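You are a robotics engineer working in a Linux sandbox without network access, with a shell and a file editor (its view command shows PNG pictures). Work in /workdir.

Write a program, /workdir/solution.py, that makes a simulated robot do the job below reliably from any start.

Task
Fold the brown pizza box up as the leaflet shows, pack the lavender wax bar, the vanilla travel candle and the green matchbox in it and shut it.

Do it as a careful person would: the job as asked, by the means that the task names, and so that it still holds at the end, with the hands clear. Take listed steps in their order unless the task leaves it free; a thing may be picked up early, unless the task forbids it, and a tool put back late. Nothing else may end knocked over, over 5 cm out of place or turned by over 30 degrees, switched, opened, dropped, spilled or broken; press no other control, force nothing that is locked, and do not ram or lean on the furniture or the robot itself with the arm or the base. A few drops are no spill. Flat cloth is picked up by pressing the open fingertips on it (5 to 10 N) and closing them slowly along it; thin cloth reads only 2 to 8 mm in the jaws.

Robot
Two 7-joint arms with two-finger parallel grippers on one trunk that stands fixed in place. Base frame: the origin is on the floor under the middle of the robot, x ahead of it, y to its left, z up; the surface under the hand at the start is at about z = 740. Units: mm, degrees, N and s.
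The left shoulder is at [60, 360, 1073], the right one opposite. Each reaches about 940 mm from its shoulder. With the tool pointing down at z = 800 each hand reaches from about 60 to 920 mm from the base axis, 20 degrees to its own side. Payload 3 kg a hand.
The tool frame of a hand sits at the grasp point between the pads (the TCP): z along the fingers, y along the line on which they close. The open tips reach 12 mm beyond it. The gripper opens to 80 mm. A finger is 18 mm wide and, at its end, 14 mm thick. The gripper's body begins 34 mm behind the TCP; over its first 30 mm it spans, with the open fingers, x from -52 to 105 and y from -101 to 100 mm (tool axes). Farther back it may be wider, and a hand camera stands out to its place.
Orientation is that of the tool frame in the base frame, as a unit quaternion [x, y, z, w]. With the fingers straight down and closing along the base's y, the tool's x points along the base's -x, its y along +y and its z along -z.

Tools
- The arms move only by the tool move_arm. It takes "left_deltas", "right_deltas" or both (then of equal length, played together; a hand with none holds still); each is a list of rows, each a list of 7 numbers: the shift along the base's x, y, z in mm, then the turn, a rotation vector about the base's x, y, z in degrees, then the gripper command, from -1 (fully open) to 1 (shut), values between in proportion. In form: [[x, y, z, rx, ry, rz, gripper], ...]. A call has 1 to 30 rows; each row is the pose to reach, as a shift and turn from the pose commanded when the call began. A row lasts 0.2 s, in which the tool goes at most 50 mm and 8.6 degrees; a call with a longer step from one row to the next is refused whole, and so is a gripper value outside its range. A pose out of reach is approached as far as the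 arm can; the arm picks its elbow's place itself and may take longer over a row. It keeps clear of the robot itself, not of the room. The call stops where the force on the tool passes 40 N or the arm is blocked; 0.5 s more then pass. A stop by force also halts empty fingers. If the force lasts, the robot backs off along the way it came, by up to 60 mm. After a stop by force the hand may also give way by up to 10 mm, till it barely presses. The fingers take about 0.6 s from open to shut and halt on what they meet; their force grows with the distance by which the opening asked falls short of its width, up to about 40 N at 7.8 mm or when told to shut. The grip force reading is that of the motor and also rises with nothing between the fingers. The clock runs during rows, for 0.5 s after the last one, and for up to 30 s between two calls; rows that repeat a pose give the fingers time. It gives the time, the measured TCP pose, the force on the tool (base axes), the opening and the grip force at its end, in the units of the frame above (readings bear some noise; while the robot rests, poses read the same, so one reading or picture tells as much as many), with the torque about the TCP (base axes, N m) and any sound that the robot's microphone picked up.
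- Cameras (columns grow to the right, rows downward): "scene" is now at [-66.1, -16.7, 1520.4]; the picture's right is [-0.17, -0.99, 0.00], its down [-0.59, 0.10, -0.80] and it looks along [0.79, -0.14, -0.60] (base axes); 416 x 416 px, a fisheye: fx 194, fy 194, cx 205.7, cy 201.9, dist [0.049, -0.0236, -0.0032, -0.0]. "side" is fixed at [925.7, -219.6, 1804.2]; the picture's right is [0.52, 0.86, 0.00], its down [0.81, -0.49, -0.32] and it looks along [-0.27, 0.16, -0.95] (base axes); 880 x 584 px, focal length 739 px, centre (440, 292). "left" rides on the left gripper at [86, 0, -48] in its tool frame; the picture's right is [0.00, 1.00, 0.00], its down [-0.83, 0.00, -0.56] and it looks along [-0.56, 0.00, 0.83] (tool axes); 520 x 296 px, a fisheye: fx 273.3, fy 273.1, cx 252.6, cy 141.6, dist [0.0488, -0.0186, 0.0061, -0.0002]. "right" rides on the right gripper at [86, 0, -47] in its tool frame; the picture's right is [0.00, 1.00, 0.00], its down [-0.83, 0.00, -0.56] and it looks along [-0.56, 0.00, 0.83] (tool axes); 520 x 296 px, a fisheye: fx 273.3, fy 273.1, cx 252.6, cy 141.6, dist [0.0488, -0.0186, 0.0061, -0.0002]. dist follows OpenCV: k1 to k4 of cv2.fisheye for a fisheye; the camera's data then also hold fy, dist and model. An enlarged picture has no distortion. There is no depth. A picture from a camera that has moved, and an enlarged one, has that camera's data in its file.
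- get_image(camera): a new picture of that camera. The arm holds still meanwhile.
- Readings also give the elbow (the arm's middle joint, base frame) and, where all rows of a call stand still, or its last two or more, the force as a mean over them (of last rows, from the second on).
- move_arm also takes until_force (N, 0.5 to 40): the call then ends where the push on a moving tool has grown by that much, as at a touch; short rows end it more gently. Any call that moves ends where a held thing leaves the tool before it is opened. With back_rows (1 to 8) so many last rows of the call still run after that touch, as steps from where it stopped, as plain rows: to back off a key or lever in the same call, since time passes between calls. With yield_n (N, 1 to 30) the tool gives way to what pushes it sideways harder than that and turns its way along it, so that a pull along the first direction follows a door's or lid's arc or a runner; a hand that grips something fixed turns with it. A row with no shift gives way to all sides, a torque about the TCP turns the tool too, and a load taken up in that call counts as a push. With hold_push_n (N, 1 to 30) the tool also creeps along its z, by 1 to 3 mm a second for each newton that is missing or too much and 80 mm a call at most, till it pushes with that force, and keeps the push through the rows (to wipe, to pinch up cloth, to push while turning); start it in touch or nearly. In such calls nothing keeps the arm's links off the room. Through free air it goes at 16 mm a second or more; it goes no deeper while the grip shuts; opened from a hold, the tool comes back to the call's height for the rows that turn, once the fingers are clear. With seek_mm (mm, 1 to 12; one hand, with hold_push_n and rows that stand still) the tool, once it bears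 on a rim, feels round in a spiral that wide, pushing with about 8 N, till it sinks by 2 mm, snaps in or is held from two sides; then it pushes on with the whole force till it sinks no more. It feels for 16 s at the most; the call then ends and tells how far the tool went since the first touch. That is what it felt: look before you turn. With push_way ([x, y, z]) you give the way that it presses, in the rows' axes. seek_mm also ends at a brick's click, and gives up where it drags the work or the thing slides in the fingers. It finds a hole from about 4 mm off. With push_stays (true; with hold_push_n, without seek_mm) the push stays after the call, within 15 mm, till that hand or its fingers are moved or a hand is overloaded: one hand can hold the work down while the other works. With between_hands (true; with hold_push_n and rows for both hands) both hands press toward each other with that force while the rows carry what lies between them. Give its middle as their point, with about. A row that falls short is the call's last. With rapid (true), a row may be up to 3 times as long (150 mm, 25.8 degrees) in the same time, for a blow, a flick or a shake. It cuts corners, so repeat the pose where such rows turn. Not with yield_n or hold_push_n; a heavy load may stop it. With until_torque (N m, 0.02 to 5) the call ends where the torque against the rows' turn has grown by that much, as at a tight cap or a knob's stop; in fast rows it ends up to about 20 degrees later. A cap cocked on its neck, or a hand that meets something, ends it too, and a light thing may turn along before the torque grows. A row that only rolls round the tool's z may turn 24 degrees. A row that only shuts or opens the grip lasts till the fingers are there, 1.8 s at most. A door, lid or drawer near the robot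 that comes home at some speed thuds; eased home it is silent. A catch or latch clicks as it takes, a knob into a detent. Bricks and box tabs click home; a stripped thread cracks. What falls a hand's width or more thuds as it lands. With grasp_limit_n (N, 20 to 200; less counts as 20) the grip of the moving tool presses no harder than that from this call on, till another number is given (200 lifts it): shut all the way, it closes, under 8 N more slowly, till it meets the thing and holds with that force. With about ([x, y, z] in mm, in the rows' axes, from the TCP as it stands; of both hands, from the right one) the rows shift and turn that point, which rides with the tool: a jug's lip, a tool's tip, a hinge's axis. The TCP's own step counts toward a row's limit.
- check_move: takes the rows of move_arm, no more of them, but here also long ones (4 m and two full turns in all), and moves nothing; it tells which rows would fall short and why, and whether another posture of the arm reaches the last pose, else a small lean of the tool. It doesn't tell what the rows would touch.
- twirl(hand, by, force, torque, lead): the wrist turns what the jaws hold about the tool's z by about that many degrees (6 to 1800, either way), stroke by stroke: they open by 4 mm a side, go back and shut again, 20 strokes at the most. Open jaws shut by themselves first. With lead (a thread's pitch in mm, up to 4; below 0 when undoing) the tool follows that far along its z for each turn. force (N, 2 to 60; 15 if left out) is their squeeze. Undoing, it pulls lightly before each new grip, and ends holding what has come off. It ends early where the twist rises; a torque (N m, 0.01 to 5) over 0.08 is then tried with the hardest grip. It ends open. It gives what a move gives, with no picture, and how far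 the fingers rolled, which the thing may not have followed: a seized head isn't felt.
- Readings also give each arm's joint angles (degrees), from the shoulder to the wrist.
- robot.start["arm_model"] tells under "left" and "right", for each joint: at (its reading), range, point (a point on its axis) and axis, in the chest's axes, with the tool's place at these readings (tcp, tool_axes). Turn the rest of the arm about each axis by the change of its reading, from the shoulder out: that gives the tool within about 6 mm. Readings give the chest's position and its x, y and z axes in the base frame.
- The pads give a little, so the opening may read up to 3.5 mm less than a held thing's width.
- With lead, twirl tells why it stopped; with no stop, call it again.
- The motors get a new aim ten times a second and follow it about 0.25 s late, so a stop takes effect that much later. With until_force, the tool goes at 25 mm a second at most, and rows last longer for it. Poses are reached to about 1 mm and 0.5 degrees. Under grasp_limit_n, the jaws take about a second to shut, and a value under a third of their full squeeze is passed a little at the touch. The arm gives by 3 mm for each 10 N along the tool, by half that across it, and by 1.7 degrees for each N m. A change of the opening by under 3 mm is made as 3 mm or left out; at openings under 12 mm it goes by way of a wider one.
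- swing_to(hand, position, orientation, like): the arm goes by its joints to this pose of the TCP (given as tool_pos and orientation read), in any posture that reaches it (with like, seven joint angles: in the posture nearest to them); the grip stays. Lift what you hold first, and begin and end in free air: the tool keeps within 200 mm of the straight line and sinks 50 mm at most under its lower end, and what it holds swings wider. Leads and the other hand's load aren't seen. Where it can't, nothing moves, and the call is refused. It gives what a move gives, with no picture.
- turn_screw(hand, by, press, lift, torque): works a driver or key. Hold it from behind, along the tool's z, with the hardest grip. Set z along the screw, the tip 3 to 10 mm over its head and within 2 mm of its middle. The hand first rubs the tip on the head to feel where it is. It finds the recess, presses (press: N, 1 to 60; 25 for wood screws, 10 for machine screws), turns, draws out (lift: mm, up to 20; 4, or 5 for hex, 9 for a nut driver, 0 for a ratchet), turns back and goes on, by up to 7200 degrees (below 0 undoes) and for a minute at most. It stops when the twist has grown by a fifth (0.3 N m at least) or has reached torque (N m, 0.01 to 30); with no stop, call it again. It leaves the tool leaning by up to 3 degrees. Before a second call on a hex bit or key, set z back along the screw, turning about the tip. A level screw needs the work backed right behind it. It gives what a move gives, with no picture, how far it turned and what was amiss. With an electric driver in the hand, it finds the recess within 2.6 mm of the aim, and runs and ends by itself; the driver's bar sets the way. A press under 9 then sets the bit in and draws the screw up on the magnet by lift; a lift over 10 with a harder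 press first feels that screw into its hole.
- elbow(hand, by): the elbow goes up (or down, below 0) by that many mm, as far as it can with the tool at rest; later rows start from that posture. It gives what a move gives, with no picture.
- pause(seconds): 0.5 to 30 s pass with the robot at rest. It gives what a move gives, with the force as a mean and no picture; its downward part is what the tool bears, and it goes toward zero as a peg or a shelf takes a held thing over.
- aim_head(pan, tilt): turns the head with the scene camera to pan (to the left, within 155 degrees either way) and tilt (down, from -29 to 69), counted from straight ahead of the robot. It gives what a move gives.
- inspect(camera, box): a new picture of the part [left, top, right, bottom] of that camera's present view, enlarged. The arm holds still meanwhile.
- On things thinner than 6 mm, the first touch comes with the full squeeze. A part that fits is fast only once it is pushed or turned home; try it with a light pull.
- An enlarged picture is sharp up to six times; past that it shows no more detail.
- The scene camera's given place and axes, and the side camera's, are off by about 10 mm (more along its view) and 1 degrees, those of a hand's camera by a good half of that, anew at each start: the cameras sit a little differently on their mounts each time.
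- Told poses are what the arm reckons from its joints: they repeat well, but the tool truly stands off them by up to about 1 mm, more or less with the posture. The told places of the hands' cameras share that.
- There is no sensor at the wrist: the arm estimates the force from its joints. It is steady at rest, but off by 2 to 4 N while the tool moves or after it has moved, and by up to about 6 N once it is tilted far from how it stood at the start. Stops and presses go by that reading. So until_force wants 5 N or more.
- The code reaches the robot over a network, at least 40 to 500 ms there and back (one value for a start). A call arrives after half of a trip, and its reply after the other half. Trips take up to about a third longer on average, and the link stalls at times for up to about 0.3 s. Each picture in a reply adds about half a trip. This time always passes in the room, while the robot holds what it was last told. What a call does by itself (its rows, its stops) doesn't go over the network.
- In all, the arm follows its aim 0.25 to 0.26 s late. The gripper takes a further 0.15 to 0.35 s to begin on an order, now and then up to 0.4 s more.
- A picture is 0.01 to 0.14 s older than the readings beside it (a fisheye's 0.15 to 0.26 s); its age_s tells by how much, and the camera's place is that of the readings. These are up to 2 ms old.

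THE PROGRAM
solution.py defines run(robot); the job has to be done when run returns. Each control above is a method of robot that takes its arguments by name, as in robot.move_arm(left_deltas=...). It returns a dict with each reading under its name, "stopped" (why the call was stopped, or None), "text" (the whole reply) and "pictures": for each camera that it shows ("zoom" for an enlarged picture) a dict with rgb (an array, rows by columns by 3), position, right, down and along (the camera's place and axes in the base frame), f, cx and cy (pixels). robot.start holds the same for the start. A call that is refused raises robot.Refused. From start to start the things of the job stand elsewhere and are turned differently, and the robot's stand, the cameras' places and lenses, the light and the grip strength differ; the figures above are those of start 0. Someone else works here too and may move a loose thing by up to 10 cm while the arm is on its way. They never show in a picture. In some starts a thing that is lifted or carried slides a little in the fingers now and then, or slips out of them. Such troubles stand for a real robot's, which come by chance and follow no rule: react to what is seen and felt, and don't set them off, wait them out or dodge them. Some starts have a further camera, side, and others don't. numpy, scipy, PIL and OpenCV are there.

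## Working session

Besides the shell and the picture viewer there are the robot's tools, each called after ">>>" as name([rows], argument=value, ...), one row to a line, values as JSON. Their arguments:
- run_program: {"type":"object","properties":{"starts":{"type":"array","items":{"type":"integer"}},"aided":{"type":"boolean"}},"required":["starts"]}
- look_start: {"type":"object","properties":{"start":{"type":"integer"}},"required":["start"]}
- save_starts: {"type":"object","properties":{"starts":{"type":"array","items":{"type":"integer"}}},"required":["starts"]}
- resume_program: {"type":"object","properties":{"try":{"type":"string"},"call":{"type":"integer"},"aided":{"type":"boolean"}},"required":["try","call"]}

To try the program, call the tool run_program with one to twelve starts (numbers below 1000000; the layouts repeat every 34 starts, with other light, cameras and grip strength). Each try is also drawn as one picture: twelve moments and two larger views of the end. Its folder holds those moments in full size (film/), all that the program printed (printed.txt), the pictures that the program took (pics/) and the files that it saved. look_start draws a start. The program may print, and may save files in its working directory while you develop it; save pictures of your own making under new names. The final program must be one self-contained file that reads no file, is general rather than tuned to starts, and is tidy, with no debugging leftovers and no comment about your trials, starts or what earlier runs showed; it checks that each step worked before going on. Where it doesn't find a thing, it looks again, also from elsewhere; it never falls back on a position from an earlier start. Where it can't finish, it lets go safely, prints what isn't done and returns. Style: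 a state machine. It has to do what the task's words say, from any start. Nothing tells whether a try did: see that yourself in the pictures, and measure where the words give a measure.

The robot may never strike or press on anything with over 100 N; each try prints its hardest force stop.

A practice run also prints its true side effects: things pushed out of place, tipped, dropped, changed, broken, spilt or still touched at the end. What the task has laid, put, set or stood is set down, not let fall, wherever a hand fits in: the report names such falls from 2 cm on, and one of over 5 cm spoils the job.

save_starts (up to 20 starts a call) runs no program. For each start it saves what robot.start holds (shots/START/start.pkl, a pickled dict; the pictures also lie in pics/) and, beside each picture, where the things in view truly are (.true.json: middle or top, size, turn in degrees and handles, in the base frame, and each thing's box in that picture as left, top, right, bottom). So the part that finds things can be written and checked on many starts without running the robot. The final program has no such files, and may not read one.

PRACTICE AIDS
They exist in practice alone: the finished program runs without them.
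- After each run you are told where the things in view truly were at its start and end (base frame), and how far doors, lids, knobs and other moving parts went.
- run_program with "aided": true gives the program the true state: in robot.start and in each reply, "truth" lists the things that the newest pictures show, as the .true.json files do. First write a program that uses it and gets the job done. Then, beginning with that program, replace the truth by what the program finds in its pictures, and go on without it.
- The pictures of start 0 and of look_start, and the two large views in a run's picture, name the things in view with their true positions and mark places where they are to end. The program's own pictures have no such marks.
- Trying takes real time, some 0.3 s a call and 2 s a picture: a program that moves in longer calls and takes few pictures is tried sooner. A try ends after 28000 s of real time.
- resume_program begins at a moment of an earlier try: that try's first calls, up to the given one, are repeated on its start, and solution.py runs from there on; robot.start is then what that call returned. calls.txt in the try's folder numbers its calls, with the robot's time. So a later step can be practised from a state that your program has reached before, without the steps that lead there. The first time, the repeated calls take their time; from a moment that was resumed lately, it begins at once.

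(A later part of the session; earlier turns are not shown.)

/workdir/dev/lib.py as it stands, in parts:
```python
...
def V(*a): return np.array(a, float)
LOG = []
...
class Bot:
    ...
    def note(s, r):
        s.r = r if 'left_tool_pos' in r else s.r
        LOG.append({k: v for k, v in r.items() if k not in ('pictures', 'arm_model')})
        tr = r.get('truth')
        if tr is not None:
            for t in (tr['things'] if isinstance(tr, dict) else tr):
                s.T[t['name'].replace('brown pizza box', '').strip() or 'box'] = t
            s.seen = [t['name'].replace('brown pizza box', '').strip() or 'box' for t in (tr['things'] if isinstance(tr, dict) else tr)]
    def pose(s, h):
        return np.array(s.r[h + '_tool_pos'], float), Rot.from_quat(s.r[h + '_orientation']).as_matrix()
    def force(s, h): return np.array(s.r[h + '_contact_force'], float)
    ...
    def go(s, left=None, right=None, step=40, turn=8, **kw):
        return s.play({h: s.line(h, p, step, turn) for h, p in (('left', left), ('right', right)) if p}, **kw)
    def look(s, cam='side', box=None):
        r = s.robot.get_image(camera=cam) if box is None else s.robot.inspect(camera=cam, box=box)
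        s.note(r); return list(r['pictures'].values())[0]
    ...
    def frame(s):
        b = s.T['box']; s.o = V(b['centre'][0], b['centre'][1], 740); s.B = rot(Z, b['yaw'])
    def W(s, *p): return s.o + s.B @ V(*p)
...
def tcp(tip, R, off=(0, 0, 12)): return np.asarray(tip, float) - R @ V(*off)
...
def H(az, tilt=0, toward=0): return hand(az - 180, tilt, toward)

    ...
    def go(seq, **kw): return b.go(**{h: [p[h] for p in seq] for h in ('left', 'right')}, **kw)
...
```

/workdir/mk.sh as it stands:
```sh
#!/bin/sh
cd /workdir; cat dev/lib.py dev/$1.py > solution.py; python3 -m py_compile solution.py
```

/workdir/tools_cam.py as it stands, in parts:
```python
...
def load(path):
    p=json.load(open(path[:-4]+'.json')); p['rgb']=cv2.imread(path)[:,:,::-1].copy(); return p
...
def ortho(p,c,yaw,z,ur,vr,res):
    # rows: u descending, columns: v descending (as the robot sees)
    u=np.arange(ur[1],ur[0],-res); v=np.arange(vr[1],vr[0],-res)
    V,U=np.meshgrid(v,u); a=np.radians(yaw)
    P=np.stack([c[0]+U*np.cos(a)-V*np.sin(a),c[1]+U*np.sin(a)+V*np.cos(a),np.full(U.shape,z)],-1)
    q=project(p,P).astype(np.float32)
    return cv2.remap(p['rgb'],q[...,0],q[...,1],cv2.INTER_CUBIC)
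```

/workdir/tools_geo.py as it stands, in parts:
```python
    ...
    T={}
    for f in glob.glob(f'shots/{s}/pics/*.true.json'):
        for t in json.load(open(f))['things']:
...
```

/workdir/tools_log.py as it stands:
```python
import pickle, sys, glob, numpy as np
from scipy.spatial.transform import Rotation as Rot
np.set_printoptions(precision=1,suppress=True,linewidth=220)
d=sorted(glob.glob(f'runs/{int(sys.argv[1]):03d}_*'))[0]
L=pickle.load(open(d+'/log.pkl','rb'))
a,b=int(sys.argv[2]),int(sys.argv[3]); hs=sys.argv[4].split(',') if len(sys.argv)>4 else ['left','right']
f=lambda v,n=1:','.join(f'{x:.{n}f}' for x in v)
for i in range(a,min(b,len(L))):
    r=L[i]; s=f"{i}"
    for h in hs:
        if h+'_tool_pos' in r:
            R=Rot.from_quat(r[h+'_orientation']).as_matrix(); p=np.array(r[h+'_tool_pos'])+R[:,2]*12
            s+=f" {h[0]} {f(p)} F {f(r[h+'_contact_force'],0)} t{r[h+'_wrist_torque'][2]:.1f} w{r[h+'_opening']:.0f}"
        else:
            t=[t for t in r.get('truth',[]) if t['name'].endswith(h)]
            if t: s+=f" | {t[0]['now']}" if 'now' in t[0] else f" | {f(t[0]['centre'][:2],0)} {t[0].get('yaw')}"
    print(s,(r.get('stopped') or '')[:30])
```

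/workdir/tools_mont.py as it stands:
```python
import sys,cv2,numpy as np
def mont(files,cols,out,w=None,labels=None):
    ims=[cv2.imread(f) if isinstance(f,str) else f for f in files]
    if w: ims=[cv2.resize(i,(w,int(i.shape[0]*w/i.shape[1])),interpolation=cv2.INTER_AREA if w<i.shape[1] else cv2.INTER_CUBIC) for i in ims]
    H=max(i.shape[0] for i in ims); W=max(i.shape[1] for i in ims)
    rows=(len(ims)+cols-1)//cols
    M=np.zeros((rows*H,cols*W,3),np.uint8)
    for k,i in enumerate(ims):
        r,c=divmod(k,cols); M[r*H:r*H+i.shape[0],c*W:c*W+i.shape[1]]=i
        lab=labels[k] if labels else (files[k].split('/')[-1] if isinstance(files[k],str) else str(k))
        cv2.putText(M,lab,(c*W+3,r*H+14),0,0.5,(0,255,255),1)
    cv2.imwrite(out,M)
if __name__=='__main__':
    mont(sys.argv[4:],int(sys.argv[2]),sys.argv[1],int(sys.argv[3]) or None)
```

>>> resume_program(try="054_start28", call=338, aided=true)

```text
start 28: the program ran to its end; ended at 683 s after 26 calls; force stops 0; side effects: none; picture: runs/055_start28/film.png
truly, at the start (base frame, mm): brown pizza box middle [598.0, 5.0, 741.0], turned 0.0 degrees; lavender wax bar middle [671.0, -320.0, 749.0], turned -143.0 degrees; brown pizza box inside top [598.0, 7.0, 743.0], turned 0.0 degrees; vanilla travel candle middle [507.0, -354.0, 751.0], turned -128.0 degrees; green matchbox middle [715.0, -224.0, 748.0], turned -108.0 degrees; brown pizza box left side middle [493.0, 4.0, 741.0], turned to 0.0 degrees (shut 90.0, open 0.0); brown pizza box left back ear middle [492.0, 114.0, 741.0], turned to 0.0 degrees (shut 90.0, open 0.0); brown pizza box back wall middle [598.0, 116.0, 741.0], turned to -0.0 degrees (shut 90.0, open 0.0); brown pizza box left front ear middle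 [493.0, -108.0, 741.0], turned to -0.0 degrees (shut 90.0, open 0.0); brown pizza box left lid wing middle [501.0, 224.0, 741.0], turned to 0.0 degrees (shut 90.0, open 0.0); brown pizza box front wall middle [599.0, -106.0, 741.0], turned to -0.0 degrees (shut 90.0, open 0.0); brown pizza box lid middle [597.0, 221.0, 741.0], turned to 0.0 degrees (shut 90.0, open 0.0); brown pizza box wall top middle [599.0, -133.0, 741.0], turned to -0.0 degrees (shut 90.0, open 0.0); brown pizza box right side middle [704.0, 6.0, 741.0], turned to 0.0 degrees (shut 90.0, open 0.0); brown pizza box right back ear middle [703.0, 116.0, 741.0], turned to 0.0 degrees (shut 90.0, open 0.0); brown pizza box inner wall middle [599.0, -160.0, 741.0], turned to 0.0 degrees (shut 90.0, open 0.0)
truly, at the end (base frame, mm): brown pizza box middle [553.0, 3.0, 741.0], turned 3.0 degrees; lavender wax bar middle [583.0, 15.0, 752.0], turned -88.0 degrees; brown pizza box inside top [552.0, 5.0, 743.0], turned 3.0 degrees; vanilla travel candle middle [521.0, -22.0, 754.0], turned 144.0 degrees; green matchbox middle [518.0, 40.0, 751.0], turned -87.0 degrees; brown pizza box lid flap middle [546.0, 137.0, 948.0], turned to 65.3 degrees (shut 90.0, open 0.0); brown pizza box lid middle [546.0, 137.0, 857.0], turned to 31.8 degrees (shut 90.0, open 0.0); brown pizza box wall top middle [556.0, -80.0, 790.0], turned to 86.2 degrees (shut 90.0, open 0.0); brown pizza box right lid wing middle [622.0, 123.0, 864.0], turned to 96.1 degrees (shut 90.0, open 0.0); brown pizza box left lid wing middle [472.0, 116.0, 864.0], turned to 95.5 degrees (shut 90.0, open 0.0); brown pizza box front wall middle [557.0, -84.0, 766.0], turned to 89.4 degrees (shut 90.0, open 0.0); brown pizza box inner wall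 middle [556.0, -76.0, 766.0], turned to 92.9 degrees (shut 90.0, open 0.0); brown pizza box right front ear middle [609.0, -78.0, 766.0], turned to 89.6 degrees (shut 90.0, open 0.0); brown pizza box back wall middle [548.0, 106.0, 759.0], turned to 47.4 degrees (shut 90.0, open 0.0); brown pizza box right back ear middle [604.0, 90.0, 766.0], turned to 87.1 degrees (shut 90.0, open 0.0); brown pizza box left back ear middle [494.0, 85.0, 766.0], turned to 87.4 degrees (shut 90.0, open 0.0)
truly, parts that move: brown pizza box left side turns from 90 (shut) to 0 (open) degrees: 0 at the start, 0 to 89.7 on the way, 89.3 at the end; brown pizza box left back ear turns from 90 (shut) to 0 (open) degrees: 0 at the start, 0 to 89.6 on the way, 87.4 at the end; brown pizza box back wall turns from 90 (shut) to 0 (open) degrees: -0 at the start, -0 to 90.5 on the way, 47.4 at the end; brown pizza box left front ear turns from 90 (shut) to 0 (open) degrees: -0 at the start, -0 to -0 on the way, -0 at the end; brown pizza box left lid wing turns from 90 (shut) to 0 (open) degrees: 0 at the start, 0 to 95.6 on the way, 95.5 at the end; brown pizza box front wall turns from 90 (shut) to 0 (open) degrees: -0 at the start, -0 to 89.5 on the way, 89.4 at the end; brown pizza box lid turns from 90 (shut) to 0 (open) degrees: 0 at the start, -0.7 to 63 on the way, 31.8 at the end; brown pizza box wall top turns from 90 (shut) to 0 (open) degrees: -0 at the start, -0 to 86.2 on the way, 86.2 at the end
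wall top [ 1.6  0.4 -0.2] [-4.4 -0.3 24.3] | nan? -1 62 96 96 87 89 | [0. 0. 1.] 2.0 0 
to (55, 5) [ 3.3  1.1 -0.9] [-3.6 -0.6 23.1] | 57 3 62 96 96 87? 89 | [0. 0. 1.] 2.0 0 
to (85, 12) [ 1.   0.4 -2. ] [-3.5 -0.3 22.9] | 88 7 62 96 96 87? 89 | [0. 0. 1.] 2.0 0 
to (90, 25) [2.4 2.4 0.5] [-3.3 -0.9 22.3] | 90 24 62 96 96 87? 89 | [0. 0. 2.] 2.0 0 
to (90, 40) [2.1 0.9 1.3] [-2.8 -0.9 22.5] | 90 39 62 96 96 87? 89 | [0. 0. 2.] 2.0 0 
to (90, 51) [ 2.5  1.4 -0.5] [-2.  -0.7 21.9] | 90 51 62 96 96 87? 89 | [0. 0. 2.] 2.0 0 
9
over [0.5 0.1 1.4] [-0.2  0.9 -0.6] | 90 51 62 96 96 87? 89 | [-0.1 -2.   1. ] 1.0 0 
on flap [0.6 0.9 1. ] [1.2 1.1 0.9] | 90 53 74 96 96 87? 89 | [-0.1 -2.   1. ] 1.0 0 
left behind [ 1.   1.6 -0.1] [0.7 1.4 0.1] | 90 54 73 96 96 90 89 | [-0. -1.  1.] 1.0 0 
backstop [ 1.1 -0.3  0.9] [0.7 1.2 0.3] | 90 54 73 96 96 90 89 | [-0. -1.  1.] 1.0 0 
14
tuck (29, 80) [1.  0.5 0.8] [ 0.2 -0.4  0.8] | 88 63 79 96 96 89 89 | [-0. -1.  1.] 1.0 0 
tuck (22, 96) [0.7 0.3 1.6] [-0.7  0.4  0.4] | 76 38 66 96 96 89 89 | [  0.6 -11.    1. ] 2.0 0 
tuck (17, 104) [1.2 0.4 1.2] [-0.2  0.9  0.6] | 76 38 66? 96 96 89 89 | [  0.6 -11.    1. ] 2.0 0 
tuck (12, 103) [1.3 0.5 0.9] [-0.2  1.2  1.5] | 76 38 66? 96 96 89 89 | [  0.6 -11.    1. ] 2.0 0 
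tuck (8.5, 100) [1.8 0.1 1.1] [-1.5  1.   8.1] | 76 39 66? 96 96 88 89 | [  0.6 -11.    1. ] 2.0 0 
let go [1.7 0.2 0.8] [1.3 2.  1.6] | 69 40 66? 96 96 88 89 | [  0.2 -22.    1. ] 3.0 0 
above [0.3 0.6 2.4] [ 0.4  0.1 -0.5] | 69 40 66? 96 96 88 89 | [  0.2 -22.    1. ] 3.0 0 
down [0.  0.3 2.2] [ 1.3  0.4 -0.8] | 69 40 66? 96 96 88 89 | [  0.2 -22.    1. ] 3.0 0 
held [0.1 0.4 2.2] [ 1.2  0.3 -0.8] | 69 40 66? 96 96 88 89 | [  0.2 -22.    1. ] 3.0 0 
off [-0.1  2.8  1.4] [-0.7  0.2 -1.6] | 64 39 66? 96 96 88 89 | [  0.2 -22.    1. ] 3.0 0 
clear [ 1.  -0.1  1.3] [-0.1  0.1 -0.2] | 47 32 65 96 96 87 89 | [  0.2 -22.    1. ] 3.0 0 
later [ 1.2 -0.   1.2] [ 0.4 -0.  -0.4] | 47 32 65 96 96 87 89 | [  0.2 -22.    1. ] 3.0 0 
26
```

```bash
cd /workdir; python3 tools_log.py 55 10 19 "left,right,box,back wall,box lid,flap"; cat > dev/e29.py <<'E'
def main(robot):
    b = Bot(robot); b.frame(); b.g['left'] = b.g['right'] = 1
    names = ('back wall', 'lid', 'lid flap', 'left lid wing', 'right lid wing', 'left back ear', 'left side')
    def tell(tag):
        t = b.T['box']; p, R = b.pose('right')
        print(tag, b.L(p + R @ V(-9, 0, 12)), b.B.T @ b.force('left'), b.B.T @ b.force('right'), '|', ' '.join(f"{b.T[n]['now']:.1f}{'' if n in b.seen else '?'}" for n in names), '|', b.L(t['centre']), t['yaw'], t['tilt'], b.r.get('heard') or '')
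    def e(a): return V(0, np.cos(np.radians(a)), np.sin(np.radians(a)))
    def K(be): return V(0, 86.5, 1.4) + 48.2 * e(be)
    def edge(q, R0, u=0): R = b.B @ R0; return (tcp(b.W(*(q + V(u, 0, 0))), R, (-9, 0, 12)), R, 1)
    RR = H(270, 22, 270)
    def Q(ps, ga, r=19, be=89): t = 180 - ps; return K(be) + 162.9 * e(t) + r * e(t + ga) + 1.5 * e(t + ga - 90)
    tell('start')
    for a in np.linspace((36, 66), (22, 96), 11)[1:]:
        b.go(right=[edge(Q(*a), RR, -25)]); tell(f'tuck {a}')
        if a[1] in (78, 87, 96): b.look('scene', [90, 190, 200, 300])
E
./mk.sh e29
```

```text
10 l 577.0,5.1,878.2 F 0,0,1 t-0.0 w0 r 529.1,-42.9,886.0 F -0,1,-1 t0.0 w0 | 552,23 1.0 | 90.5 | 50.6 | 62.0 
11 l 577.2,4.6,877.9 F 1,1,1 t0.0 w0 r 529.7,-46.0,873.7 F 1,1,1 t0.1 w0 | 552,23 1.0 | 90.1 | 53.1 | 74.2 
12 l 547.4,138.9,780.4 F 1,2,-0 t-0.0 w0 r 529.5,-45.8,873.9 F 1,1,0 t-0.1 w0 | 552,24 1.0 | 89.5 | 53.5 | 73.3 
13 l 548.1,121.8,780.4 F 1,-0,1 t0.0 w0 r 529.5,-46.0,873.8 F 1,1,0 t-0.0 w0 | 552,24 1.0 | 89.6 | 53.5 | 72.9 
14 l 548.2,122.4,780.3 F 1,0,1 t0.0 w0 r 529.9,-53.2,851.4 F 0,-0,1 t-0.2 w0 | 552,24 1.0 | 87.9 | 63.0 | 78.8 
15 l 547.9,121.7,780.4 F 1,0,2 t0.0 w0 r 529.7,-53.5,829.3 F -1,0,0 t-0.1 w0 | 553,14 2.0 | 76.5 | 37.6 | 65.7 
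16 l 548.1,122.1,780.3 F 1,0,1 t0.0 w0 r 530.5,-55.2,815.2 F -0,1,1 t0.1 w0 | 553,14 2.0 | 76.0 | 38.1 
17 l 548.1,122.1,780.3 F 1,0,1 t0.0 w0 r 530.0,-57.1,800.6 F -0,1,2 t0.0 w0 | 553,14 2.0 | 75.9 | 38.3 
18 l 547.9,122.1,780.4 F 2,0,1 t0.0 w0 r 530.4,-58.5,793.2 F -2,1,8 t0.1 w0 | 553,14 2.0 | 75.5 | 38.8 
```

>>> resume_program(try="055_start28", call=351, aided=true)

```text
start 28: the program ran to its end; ended at 634 s after 13 calls; force stops 0; side effects: order box back is still touched; order box lid is still touched; picture: runs/056_start28/film.png
truly, at the start (base frame, mm): brown pizza box middle [598.0, 5.0, 741.0], turned 0.0 degrees; lavender wax bar middle [671.0, -320.0, 749.0], turned -143.0 degrees; brown pizza box inside top [598.0, 7.0, 743.0], turned 0.0 degrees; vanilla travel candle middle [507.0, -354.0, 751.0], turned -128.0 degrees; green matchbox middle [715.0, -224.0, 748.0], turned -108.0 degrees; brown pizza box left side middle [493.0, 4.0, 741.0], turned to 0.0 degrees (shut 90.0, open 0.0); brown pizza box left back ear middle [492.0, 114.0, 741.0], turned to 0.0 degrees (shut 90.0, open 0.0); brown pizza box back wall middle [598.0, 116.0, 741.0], turned to -0.0 degrees (shut 90.0, open 0.0); brown pizza box left front ear middle [493.0, -108.0, 741.0], turned to -0.0 degrees (shut 90.0, open 0.0); brown pizza box left lid wing middle [501.0, 224.0, 741.0], turned to 0.0 degrees (shut 90.0, open 0.0); brown pizza box front wall middle [599.0, -106.0, 741.0], turned to -0.0 degrees (shut 90.0, open 0.0); brown pizza box lid middle [597.0, 221.0, 741.0], turned to 0.0 degrees (shut 90.0, open 0.0); brown pizza box wall top middle [599.0, -133.0, 741.0], turned to -0.0 degrees (shut 90.0, open 0.0); brown pizza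 box right side middle [704.0, 6.0, 741.0], turned to 0.0 degrees (shut 90.0, open 0.0); brown pizza box right back ear middle [703.0, 116.0, 741.0], turned to 0.0 degrees (shut 90.0, open 0.0); brown pizza box inner wall middle [599.0, -160.0, 741.0], turned to 0.0 degrees (shut 90.0, open 0.0)
truly, at the end (base frame, mm): brown pizza box middle [552.0, 15.0, 741.0], turned 2.0 degrees; lavender wax bar middle [582.0, 26.0, 752.0], turned -89.0 degrees; brown pizza box inside top [552.0, 17.0, 743.0], turned 2.0 degrees; vanilla travel candle middle [520.0, -11.0, 754.0], turned 143.0 degrees; green matchbox middle [518.0, 53.0, 751.0], turned -88.0 degrees; brown pizza box back wall middle [550.0, 108.0, 765.0], turned to 76.4 degrees (shut 90.0, open 0.0); brown pizza box wall top middle [554.0, -68.0, 790.0], turned to 86.1 degrees (shut 90.0, open 0.0); brown pizza box left back ear middle [495.0, 98.0, 766.0], turned to 88.6 degrees (shut 90.0, open 0.0); brown pizza box right back ear middle [605.0, 101.0, 766.0], turned to 88.5 degrees (shut 90.0, open 0.0); brown pizza box inner wall middle [554.0, -64.0, 766.0], turned to 93.1 degrees (shut 90.0, open 0.0); brown pizza box front wall middle [555.0, -71.0, 766.0], turned to 89.4 degrees (shut 90.0, open 0.0); brown pizza box lid middle [550.0, 79.0, 862.0], turned to 38.6 degrees (shut 90.0, open 0.0); brown pizza box left lid wing middle [476.0, 58.0, 857.0], turned to 95.5 degrees (shut 90.0, open 0.0); brown pizza box left side middle [470.0, 13.0, 766.0], turned to 89.4 degrees (shut 90.0, open 0.0); brown pizza box right lid wing middle [626.0, 63.0, 857.0], turned to 96.1 degrees (shut 90.0, open 0.0); brown pizza box lid flap middle [552.0, 25.0, 936.0], turned to 65.4 degrees (shut 90.0, open 0.0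)
truly, parts that move: brown pizza box left side turns from 90 (shut) to 0 (open) degrees: 0 at the start, 0 to 89.4 on the way, 89.4 at the end; brown pizza box left back ear turns from 90 (shut) to 0 (open) degrees: 0 at the start, 0 to 89.6 on the way, 88.6 at the end; brown pizza box back wall turns from 90 (shut) to 0 (open) degrees: -0 at the start, -0 to 90.5 on the way, 76.4 at the end; brown pizza box left front ear turns from 90 (shut) to 0 (open) degrees: -0 at the start, -0 to -0 on the way, -0 at the end; brown pizza box left lid wing turns from 90 (shut) to 0 (open) degrees: 0 at the start, 0 to 95.5 on the way, 95.5 at the end; brown pizza box front wall turns from 90 (shut) to 0 (open) degrees: -0 at the start, -0 to 89.5 on the way, 89.4 at the end; brown pizza box lid turns from 90 (shut) to 0 (open) degrees: 0 at the start, -0.7 to 66.1 on the way, 38.6 at the end; brown pizza box wall top turns from 90 (shut) to 0 (open) degrees: -0 at the start, -0 to 86.1 on the way, 86.1 at the end
start [-23.9 -61.1 137. ] [ 1.1 -0.3  0.9] [0.7 1.2 0.3] | 89.6 53.5 72.9 95.5 96.1 89.6 89.4 | [0. 0. 1.] 1.0 0 
tuck [34.6 69. ] [-24.5 -63.1 133.1] [ 1.  -0.4  1. ] [ 0.4 -0.8  0.1] | 89.2 54.9 74.1 95.5 96.1 89.5 89.4 | [0. 0. 1.] 1.0 0 
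tuck [33.2 72. ] [-25.2 -64.6 127.9] [ 1.  -0.3  0.9] [ 0.9 -0.6  0.8] | 88.8 56.6 75.7 95.5 96.1 89.5 89.4 | [-1.  0.  1.] 1.0 0 
tuck [31.8 75. ] [-24.7 -66.1 123.8] [0.5 0.1 0.3] [-0.9 -0.4  0.9] | 88.8 57.9 77.8 95.5 96.1 89.5 89.4 | [0. 1. 1.] 1.0 0 
tuck [30.4 78. ] [-24.6 -67.1 119. ] [ 0.8  0.1 -0.3] [-0.5 -0.1  0.2] | 88.8 59.3 80.5 95.5 96.1 89.5 89.4 | [0. 1. 1.] 1.0 0 
tuck [29. 81.] [-24.9 -68.2 114.5] [0.8 0.4 0. ] [-0.8 -1.1  0.8] | 88.9 60.6 82.7 95.5 96.1 89.5 89.4 | [0. 1. 1.] 1.0 0 
tuck [27.6 84. ] [-24.8 -68.3 110.6] [ 0.8  0.5 -0.1] [-0.  -0.3  1.4] | 88.8 61.8 85.8 95.5 96.1 89.5 89.4 | [0. 1. 1.] 1.0 0 
tuck [26.2 87. ] [-24.2 -69.4 105.8] [ 0.8  0.8 -0.1] [ 0.6 -0.3  1.4] | 88.8 63.2 87.5 95.5 96.1 89.5 89.4 | [0. 1. 1.] 1.0 0 
tuck [24.8 90. ] [-24.4 -70.  101.1] [ 0.8  0.9 -0.2] [ 0.6 -0.4  1.4] | 88.9 64.7 89.4 95.5 96.1 89.5 89.4 | [0. 1. 1.] 1.0 0 
tuck [23.4 93. ] [-24.7 -70.5  97.3] [ 0.7  1.2 -0.2] [ 0.3 -1.6  2.1] | 88.8 66.1 91.2 95.5 96.1 89.5 89.4 | [0. 1. 1.] 1.0 0 
tuck [22. 96.] [-24.8 -70.   93.2] [ 0.4 -0.2  1. ] [ 0.7 -0.   0.9] | 76.5 38.6 65.9 95.5 96.1 88.6 89.4 | [-0.2 -9.   1. ] 2.0 0
```

```bash
cd /workdir
cat > dev/e30.py <<'E'
def main(robot):
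    b = Bot(robot); b.frame(); b.g['left'] = b.g['right'] = 1
    names = ('back wall', 'lid', 'lid flap', 'left lid wing', 'right lid wing', 'left back ear', 'left side')
    def tell(tag):
        t = b.T['box']; p, R = b.pose('right')
        print(tag, b.L(p + R @ V(-9, 0, 12))[1:], b.B.T @ b.force('left'), b.B.T @ b.force('right'), '|', ' '.join(f"{b.T[n]['now']:.1f}{'' if n in b.seen else '?'}" for n in names), '|', b.L(t['centre']), t['yaw'], t['tilt'], b.r.get('heard') or '')
    def e(a): return V(0, np.cos(np.radians(a)), np.sin(np.radians(a)))
    def K(be): return V(0, 86.5, 1.4) + 48.2 * e(be)
    def edge(q, R0, u=0): R = b.B @ R0; return (tcp(b.W(*(q + V(u, 0, 0))), R, (-9, 0, 12)), R, 1)
    def RR(ps): return H(270, np.interp(ps, (10, 36), (35, 22)), 270)
    def Q(ps, ga, r=20, be=89): t = 180 - ps; return K(be) + 162.9 * e(t) + r * e(t + ga) + 1.5 * e(t + ga - 90)
    def span(ps, off=V(0, 0, 0)):
        al = ps + 8.5; R = b.B @ H(180, al, 90)
        return (tcp(b.W(*(V(30, 88.5, 38) + off + 40 * e(180 - al))), R), R, -1)
    tell('start')
    p, R = b.cmd['left']
    b.go(left=[(p + 25 * (b.B @ e(50)),), (b.W(30, 110, 190),), span(38, V(0, 45, 70))]); b.go(left=[span(38, V(0, 10, 10))]); tell('behind')
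    b.go(left=[span(36)], step=3); tell('span'); print(len(LOG))
    last = V(36, 66)
    for a in ((29, 80), (23, 96), (18, 108), (13, 108), (9.5, 104)):
        xs = np.linspace(last, a, 5)[1:]
        b.go(right=[edge(Q(*x), RR(x[0]), -25) for x in xs], left=[span(x[0] - 1) for x in xs]); last = V(*a); tell(f'tuck {a}')
    q = Q(9.5, 104)
    b.go(right=[edge(q + 14 * e(165), RR(10), -25)], step=3); tell('let go'); print(len(LOG))
    b.go(left=[span(4)], turn=1.5); tell('lower')
    b.go(left=[span(-3)], turn=1.5); tell('lower')
    b.note(robot.pause(seconds=10)); tell('held')
    b.go(left=[span(6)], turn=2); tell('lifted')
    b.go(left=[span(6, V(0, 10, 5))], step=2); tell('off')
    b.go(right=[edge(V(0, -150, 160), RR(10))], left=[span(10, V(0, 60, 120))]); tell('clear')
    b.note(robot.pause(seconds=30)); tell('later'); print(len(LOG)); b.look('side', [300, 200, 560, 400])
E
./mk.sh e30
```

```text
(no output)
```

>>> resume_program(try="055_start28", call=349, aided=true)

```text
start 28: the program ran to its end; ended at 686 s after 17 calls; force stops 0; side effects: none; picture: runs/057_start28/film.png
truly, at the start (base frame, mm): brown pizza box middle [598.0, 5.0, 741.0], turned 0.0 degrees; lavender wax bar middle [671.0, -320.0, 749.0], turned -143.0 degrees; brown pizza box inside top [598.0, 7.0, 743.0], turned 0.0 degrees; vanilla travel candle middle [507.0, -354.0, 751.0], turned -128.0 degrees; green matchbox middle [715.0, -224.0, 748.0], turned -108.0 degrees; brown pizza box left side middle [493.0, 4.0, 741.0], turned to 0.0 degrees (shut 90.0, open 0.0); brown pizza box left back ear middle [492.0, 114.0, 741.0], turned to 0.0 degrees (shut 90.0, open 0.0); brown pizza box back wall middle [598.0, 116.0, 741.0], turned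 to -0.0 degrees (shut 90.0, open 0.0); brown pizza box left front ear middle [493.0, -108.0, 741.0], turned to -0.0 degrees (shut 90.0, open 0.0); brown pizza box left lid wing middle [501.0, 224.0, 741.0], turned to 0.0 degrees (shut 90.0, open 0.0); brown pizza box front wall middle [599.0, -106.0, 741.0], turned to -0.0 degrees (shut 90.0, open 0.0); brown pizza box lid middle [597.0, 221.0, 741.0], turned to 0.0 degrees (shut 90.0, open 0.0); brown pizza box wall top middle [599.0, -133.0, 741.0], turned to -0.0 degrees (shut 90.0, open 0.0); brown pizza box right side middle [704.0, 6.0, 741.0], turned to 0.0 degrees (shut 90.0, open 0.0); brown pizza box right back ear middle [703.0, 116.0, 741.0], turned to 0.0 degrees (shut 90.0, open 0.0); brown pizza box inner wall middle [599.0, -160.0, 741.0], turned to 0.0 degrees (shut 90.0, open 0.0)
truly, at the end (base frame, mm): brown pizza box middle [550.0, 22.0, 741.0], turned -2.0 degrees; lavender wax bar middle [581.0, 31.0, 752.0], turned -92.0 degrees; brown pizza box inside top [550.0, 24.0, 743.0], turned -2.0 degrees; vanilla travel candle middle [517.0, -2.0, 754.0], turned 140.0 degrees; green matchbox middle [518.0, 62.0, 751.0], turned -92.0 degrees; brown pizza box wall top middle [548.0, -61.0, 790.0], turned to 86.0 degrees (shut 90.0, open 0.0); brown pizza box front wall middle [547.0, -64.0, 766.0], turned to 89.4 degrees (shut 90.0, open 0.0); brown pizza box back wall middle [553.0, 110.0, 766.0], turned to 88.6 degrees (shut 90.0, open 0.0); brown pizza box inner wall middle [548.0, -57.0, 766.0], turned to 93.1 degrees (shut 90.0, open 0.0); brown pizza box right back ear middle [608.0, 104.0, 766.0], turned to 89.9 degrees (shut 90.0, open 0.0); brown pizza box right front ear middle [600.0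, -63.0, 766.0], turned to 89.6 degrees (shut 90.0, open 0.0); brown pizza box lid flap middle [548.0, -53.0, 763.0], turned to 86.3 degrees (shut 90.0, open 0.0); brown pizza box lid middle [550.0, 29.0, 786.0], turned to 93.7 degrees (shut 90.0, open 0.0); brown pizza box left back ear middle [498.0, 108.0, 766.0], turned to 89.5 degrees (shut 90.0, open 0.0); brown pizza box right lid wing middle [625.0, 24.0, 768.0], turned to 96.1 degrees (shut 90.0, open 0.0); brown pizza box right side middle [632.0, 20.0, 766.0], turned to 89.5 degrees (shut 90.0, open 0.0)
truly, parts that move: brown pizza box left side turns from 90 (shut) to 0 (open) degrees: 0 at the start, 0 to 89.4 on the way, 89.4 at the end; brown pizza box left back ear turns from 90 (shut) to 0 (open) degrees: 0 at the start, 0 to 90.1 on the way, 89.5 at the end; brown pizza box back wall turns from 90 (shut) to 0 (open) degrees: -0 at the start, -0 to 90.5 on the way, 88.6 at the end; brown pizza box left front ear turns from 90 (shut) to 0 (open) degrees: -0 at the start, -0 to -0 on the way, -0 at the end; brown pizza box left lid wing turns from 90 (shut) to 0 (open) degrees: 0 at the start, 0 to 95.5 on the way, 95.5 at the end; brown pizza box front wall turns from 90 (shut) to 0 (open) degrees: -0 at the start, -0 to 89.5 on the way, 89.4 at the end; brown pizza box lid turns from 90 (shut) to 0 (open) degrees: 0 at the start, -0.7 to 93.7 on the way, 93.7 at the end; brown pizza box wall top turns from 90 (shut) to 0 (open) degrees: -0 at the start, -0 to 86.1 on the way, 86 at the end
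start [-60.1 136.9] [0.6 0.9 1. ] [1.2 1.1 0.9] | 90.1 53.1 74.2 95.5 96.1 nan? 89.4 | [0. 0. 1.] 1.0 0 
behind [-60.1 137.2] [ 1.9  0.1 -1.4] [-0.5  1.2  0. ] | 88.9 53.6 72.9 95.5 96.1 89.5 89.4? | [0. 1. 1.] 2.0 0 
span [-60.  136.9] [3.7 1.3 1.9] [-0.3  0.6 -0.7] | 90.5 51.6 77.2 95.5 96.1 90.0 89.4? | [0. 1. 1.] 1.0 0 
4
tuck (29, 80) [-68.9 114.3] [1.1 3.2 1.5] [-0.8 -0.4  0.3] | 90.4 60.1 82.1 95.5 96.1 89.9 89.4? | [0. 0. 1.] 0.0 0 
tuck (23, 96) [-69.8  95.2] [1.5 2.6 1.3] [ 0.1 -0.6  1.5] | 89.5 68.4 94.3 95.5 96.1 89.5 89.4? | [0. 1. 1.] 0.0 0 
tuck (18, 108) [-69.9  80.4] [0.7 5.1 3.5] [ 0.1 -2.3  1.6] | 89.7 73.0 102.2 95.5 96.1 89.6 89.4? | [-1.  1.  1.] -1.0 0 
tuck (13, 108) [-72.2  65.9] [1.5 3.4 3.7] [ 0.9 -1.7  1. ] | 90.0 77.7 100.4 95.5 96.1 89.6 89.4? | [-2.  2.  1.] -1.0 0 
tuck (9.5, 104) [-74.6  57.4] [3.1 3.  1.8] [-2.2 -2.7  4.7] | 90.3 81.4 95.6 95.5 96.1 89.8 89.4? | [-2.  2.  1.] -2.0 0 
let go [-86.3  60.2] [-0.3  1.3  3.3] [ 0.5  2.8 -0.4] | 89.7 82.2 94.7 95.5 96.1 89.6 89.4? | [-2.  0.  1.] -2.0 0 
10
lower [-86.3  60.1] [0.7 0.7 1.9] [ 0.5  2.7 -0.2] | 88.5 88.3 90.8 95.5 96.1 89.5 89.4? | [-2.  0.  1.] -2.0 0 
lower [-86.5  60.2] [-1.   0.6  4.8] [ 0.1  2.4 -0.1] | 89.2 93.2 86.9 95.5 96.1 90.1 89.4? | [-2.  0.  1.] -2.0 0 
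held [-86.5  60.1] [-0.5  0.5  4.5] [ 0.4  2.2 -0.1] | 89.0 93.4 86.6 95.5 96.1 89.9 89.4? | [-2.  0.  1.] -2.0 0 
lifted [-86.8  60.1] [1.3 0.2 0.7] [0.2 2.5 0. ] | 88.6 93.7 86.3 95.5 96.1 89.5 89.4? | [-2. -1.  1.] -2.0 0 
off [-86.7  60.1] [1.8 1.2 0.5] [0.3 2.4 0.1] | 88.6 93.7 86.3 95.5 96.1 89.5 89.4? | [-2. -1.  1.] -2.0 0 
clear [-150.1  159.5] [1.7 0.4 0.6] [ 0.1  1.3 -1. ] | 88.6 93.7 86.3 95.5 96.1 89.5 89.4? | [-2. -1.  1.] -2.0 0 
later [-149.8  159.6] [1.6 0.4 0.5] [-0.1  1.2 -0.7] | 88.6 93.7 86.3 95.5 96.1 89.5 89.4? | [-2. -1.  1.] -2.0 0 
17
```

```bash
cd /workdir
ls runs/057_start28/pics; python3 tools_mont.py 2>&1 | head -3; cat tools_cam.py
```

```text
428_zoom.json
428_zoom.png
Traceback (most recent call last):
  File "/workdir/tools_mont.py", line 14, in <module>
    mont(sys.argv[4:],int(sys.argv[2]),sys.argv[1],int(sys.argv[3]) or None)
import numpy as np, cv2, json
def load(path):
    p=json.load(open(path[:-4]+'.json')); p['rgb']=cv2.imread(path)[:,:,::-1].copy(); return p
def project(p,P):
    d=np.asarray(P,float)-np.asarray(p['position'])
    x=d@np.asarray(p['right']); y=d@np.asarray(p['down']); z=d@np.asarray(p['along'])
    if p.get('model')=='fisheye':
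        r=np.hypot(x,y); th=np.arctan2(r,z); k=p['dist']
        td=th*(1+k[0]*th**2+k[1]*th**4+k[2]*th**6+k[3]*th**8)
        s=td/np.maximum(r,1e-9)
        return np.stack([p['f']*s*x+p['cx'],p['fy']*s*y+p['cy']],-1)
    return np.stack([p['f']*x/z+p['cx'],p['f']*y/z+p['cy']],-1)
def ortho(p,c,yaw,z,ur,vr,res):
    # rows: u descending, columns: v descending (as the robot sees)
    u=np.arange(ur[1],ur[0],-res); v=np.arange(vr[1],vr[0],-res)
    V,U=np.meshgrid(v,u); a=np.radians(yaw)
    P=np.stack([c[0]+U*np.cos(a)-V*np.sin(a),c[1]+U*np.sin(a)+V*np.cos(a),np.full(U.shape,z)],-1)
    q=project(p,P).astype(np.float32)
    return cv2.remap(p['rgb'],q[...,0],q[...,1],cv2.INTER_CUBIC)
```

```bash
cd /workdir; python3 - <<'E'
from PIL import Image
import glob
a=Image.open(sorted(glob.glob('runs/057_start28/pics/*zoom.png'))[-1]); b=Image.open(sorted(glob.glob('runs/054_start28/pics/*zoom.png'))[-1])
print(a.size,b.size)
a=a.resize((600,int(600*a.size[1]/a.size[0]))); b=b.resize((600,int(600*b.size[1]/b.size[0])))
m=Image.new('RGB',(1200,max(a.size[1],b.size[1]))); m.paste(b,(0,0)); m.paste(a,(600,0)); m.save('v/end.png')
E
```

```text
(880, 584) (880, 584)
```

View /workdir/v/end.png

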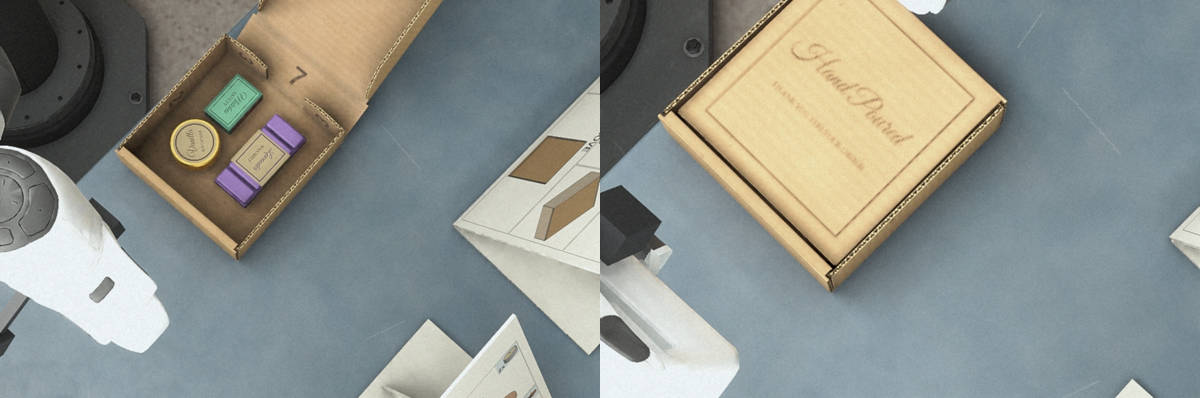

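```bash
cd /workdir; ls shots/0 shots/0/pics; python3 - <<'E'
import json,glob,numpy as np,cv2
from tools_cam import *
tiles=[]
for s in range(34):
    T={}
    for f in glob.glob(f'shots/{s}/pics/*.true.json'):
        j=json.load(open(f))
        for t in (j['things'] if isinstance(j,dict) else j): T[t['name']]=t
    b=T['brown pizza box']
    g=[T.get(n) for n in ('lavender wax bar','vanilla travel candle','green matchbox')]
    p=load(glob.glob(f'shots/{s}/pics/*scene.png')[0])
    o=ortho(p,(0,0),0,740,(350,1050),(-760,660),4)
    hs=o.astype(float); blue=(hs[...,2]-hs[...,0])/(hs.sum(2)+30)
    rows=(blue>0.03).sum(1); e=1050-4*np.max(np.nonzero(rows>60)[0])
    print(s,'edge',e,'box',b['centre'][:2],b['yaw'],' '.join(f"({t['centre'][0]:.0f},{t['centre'][1]:.0f},{t['yaw']:.0f})" if t else '?' for t in g))
    cv2.putText(o,str(s),(2,14),0,0.5,(255,255,0),1); tiles.append(o)
tiles+= [tiles[0]*0]*2
m=np.vstack([np.hstack(tiles[i:i+4]) for i in range(0,36,4)])
cv2.imwrite('v/lay.png',m[:,:,::-1])
E
```

```text
shots/0:
pics
start.pkl

shots/0/pics:
000_left.json
000_left.png
000_left.true.json
000_right.json
000_right.png
000_right.true.json
000_scene.json
000_scene.png
000_scene.true.json
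000_side.json
000_side.png
000_side.true.json
0 edge 418 box [660.0, -54.0] -6.0 (627,-466,-159) (590,-317,-169) (759,-338,-51)
1 edge 526 box [711.0, -51.0] -14.0 (745,-297,-176) (749,-413,-53) (620,-385,-12)
2 edge 498 box [624.0, 42.0] -19.0 (787,-216,-33) (645,-293,95) (781,-312,-157)
3 edge 438 box [606.0, -73.0] -8.0 (649,-343,108) (523,-347,48) (779,-101,96)
4 edge 466 box [552.0, -36.0] 0.0 (632,-413,177) (610,-325,37) (513,-314,-32)
5 edge 498 box [650.0, -76.0] -15.0 (770,-381,-133) (632,-353,-168) (609,-443,45)Traceback (most recent call last):
  File "<stdin>", line 14, in <module>
    return _wrapreduction(a, np.maximum, 'max', axis, None, out,
                          keepdims=keepdims, initial=initial, where=where)
    return ufunc.reduce(obj, axis, dtype, out, **passkwargs)
           ~~~~~~~~~~~~^^^^^^^^^^^^^^^^^^^^^^^^^^^^^^^^^^^^^
ValueError: zero-size array to reduction operation maximum which has no identity
```

View /workdir/v/lay.png

```text
The path /workdir/v/lay.png does not exist. Please provide a valid path.
```

```bash
cd /workdir; cat > tools_lay.py <<'E'
import json,glob,numpy as np,cv2
from tools_cam import *
def truth(s):
    T={}
    for f in glob.glob(f'shots/{s}/pics/*.true.json'):
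        j=json.load(open(f))
        for t in (j['things'] if isinstance(j,dict) else j): T[t['name']]=t
    return T
if __name__=='__main__':
  tiles=[]
  for s in range(34):
    T=truth(s); b=T['brown pizza box']
    g=[T.get(n) for n in ('lavender wax bar','vanilla travel candle','green matchbox')]
    p=load(glob.glob(f'shots/{s}/pics/*scene.png')[0])
    o=ortho(p,(0,0),0,740,(330,1050),(-760,660),4)
    print(s,'box',b['centre'][:2],b['yaw'],' '.join(f"({t['centre'][0]:.0f},{t['centre'][1]:.0f},{t['yaw']:.0f})" if t else '?' for t in g))
    cv2.putText(o,str(s),(2,14),0,0.5,(255,255,0),1); tiles.append(o)
  tiles+= [tiles[0]*0]*2
  m=np.vstack([np.hstack(tiles[i:i+4]) for i in range(0,36,4)])
  cv2.imwrite('v/lay.png',m[:,:,::-1])
E
python3 tools_lay.py
```

```text
0 box [660.0, -54.0] -6.0 (627,-466,-159) (590,-317,-169) (759,-338,-51)
1 box [711.0, -51.0] -14.0 (745,-297,-176) (749,-413,-53) (620,-385,-12)
2 box [624.0, 42.0] -19.0 (787,-216,-33) (645,-293,95) (781,-312,-157)
3 box [606.0, -73.0] -8.0 (649,-343,108) (523,-347,48) (779,-101,96)
4 box [552.0, -36.0] 0.0 (632,-413,177) (610,-325,37) (513,-314,-32)
5 box [650.0, -76.0] -15.0 (770,-381,-133) (632,-353,-168) (609,-443,45)
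6 box [585.0, -80.0] -14.0 (712,-317,-173) (751,-228,76) (687,-433,-178)
7 box [645.0, -81.0] -9.0 (644,-439,-173) (546,-382,6) (761,-292,-19)
8 box [598.0, 53.0] 15.0 (723,-325,-113) (631,-417,172) (598,-315,36)
9 box [616.0, -14.0] 10.0 (582,-268,97) (569,-402,156) (798,-258,-70)
10 box [652.0, 23.0] -7.0 (579,-298,-151) (700,-249,16) (824,-316,111)
11 box [669.0, 3.0] 27.0 (744,-364,-7) (610,-255,92) (591,-419,114)
12 box [644.0, -31.0] 23.0 (560,-413,-19) (581,-273,-167) (698,-415,88)
13 box [696.0, -19.0] 19.0 (806,-329,-148) (696,-282,169) (617,-387,29)
14 box [626.0, 77.0] -4.0 (763,-246,107) (553,-214,-6) (684,-372,16)
15 box [592.0, -96.0] 27.0 (768,-377,80) (580,-390,166) (769,-204,-60)
16 box [604.0, -11.0] -22.0 (643,-356,13) (710,-248,-172) (765,-158,114)
17 box [671.0, 39.0] 14.0 (669,-281,39) (544,-216,-90) (753,-389,-81)
18 box [602.0, -46.0] -8.0 (586,-279,157) (584,-390,-88) (715,-315,162)
19 box [641.0, 71.0] 2.0 (651,-299,6) (660,-177,107) (517,-181,11)
20 box [708.0, 7.0] 2.0 (609,-279,-93) (714,-284,-124) (794,-296,-79)
21 box [641.0, -113.0] 11.0 (703,-373,15) (543,-348,96) (816,-238,-147)
22 box [639.0, 37.0] 11.0 (755,-343,-101) (650,-362,-59) (746,-196,-45)
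23 box [654.0, 27.0] -13.0 (662,-213,6) (637,-302,-129) (809,-205,58)
24 box [711.0, 31.0] -7.0 (781,-315,170) (760,-419,101) (639,-280,154)
25 box [654.0, 154.0] 23.0 (731,-216,-122) (613,-290,22) (834,-236,-102)
26 box [572.0, -54.0] 12.0 (715,-268,-160) (705,-387,72) (522,-300,127)
27 box [584.0, 0.0] -15.0 (688,-280,90) (546,-303,-6) (763,-345,-74)
28 box [598.0, 5.0] 0.0 (671,-320,-143) (507,-354,-128) (715,-224,-108)
29 box [720.0, 86.0] 5.0 (810,-296,102) (635,-260,-94) (783,-164,22)
30 box [600.0, -139.0] -16.0 (596,-389,-49) (565,-515,-38) (688,-485,-166)
31 box [623.0, 28.0] 7.0 (692,-410,-150) (614,-241,-28) (712,-202,-111)
32 box [689.0, 3.0] 4.0 (835,-262,-142) (657,-279,-53) (752,-422,100)
33 box [591.0, 6.0] -9.0 (632,-286,12) (752,-263,-147) (709,-409,140)
```

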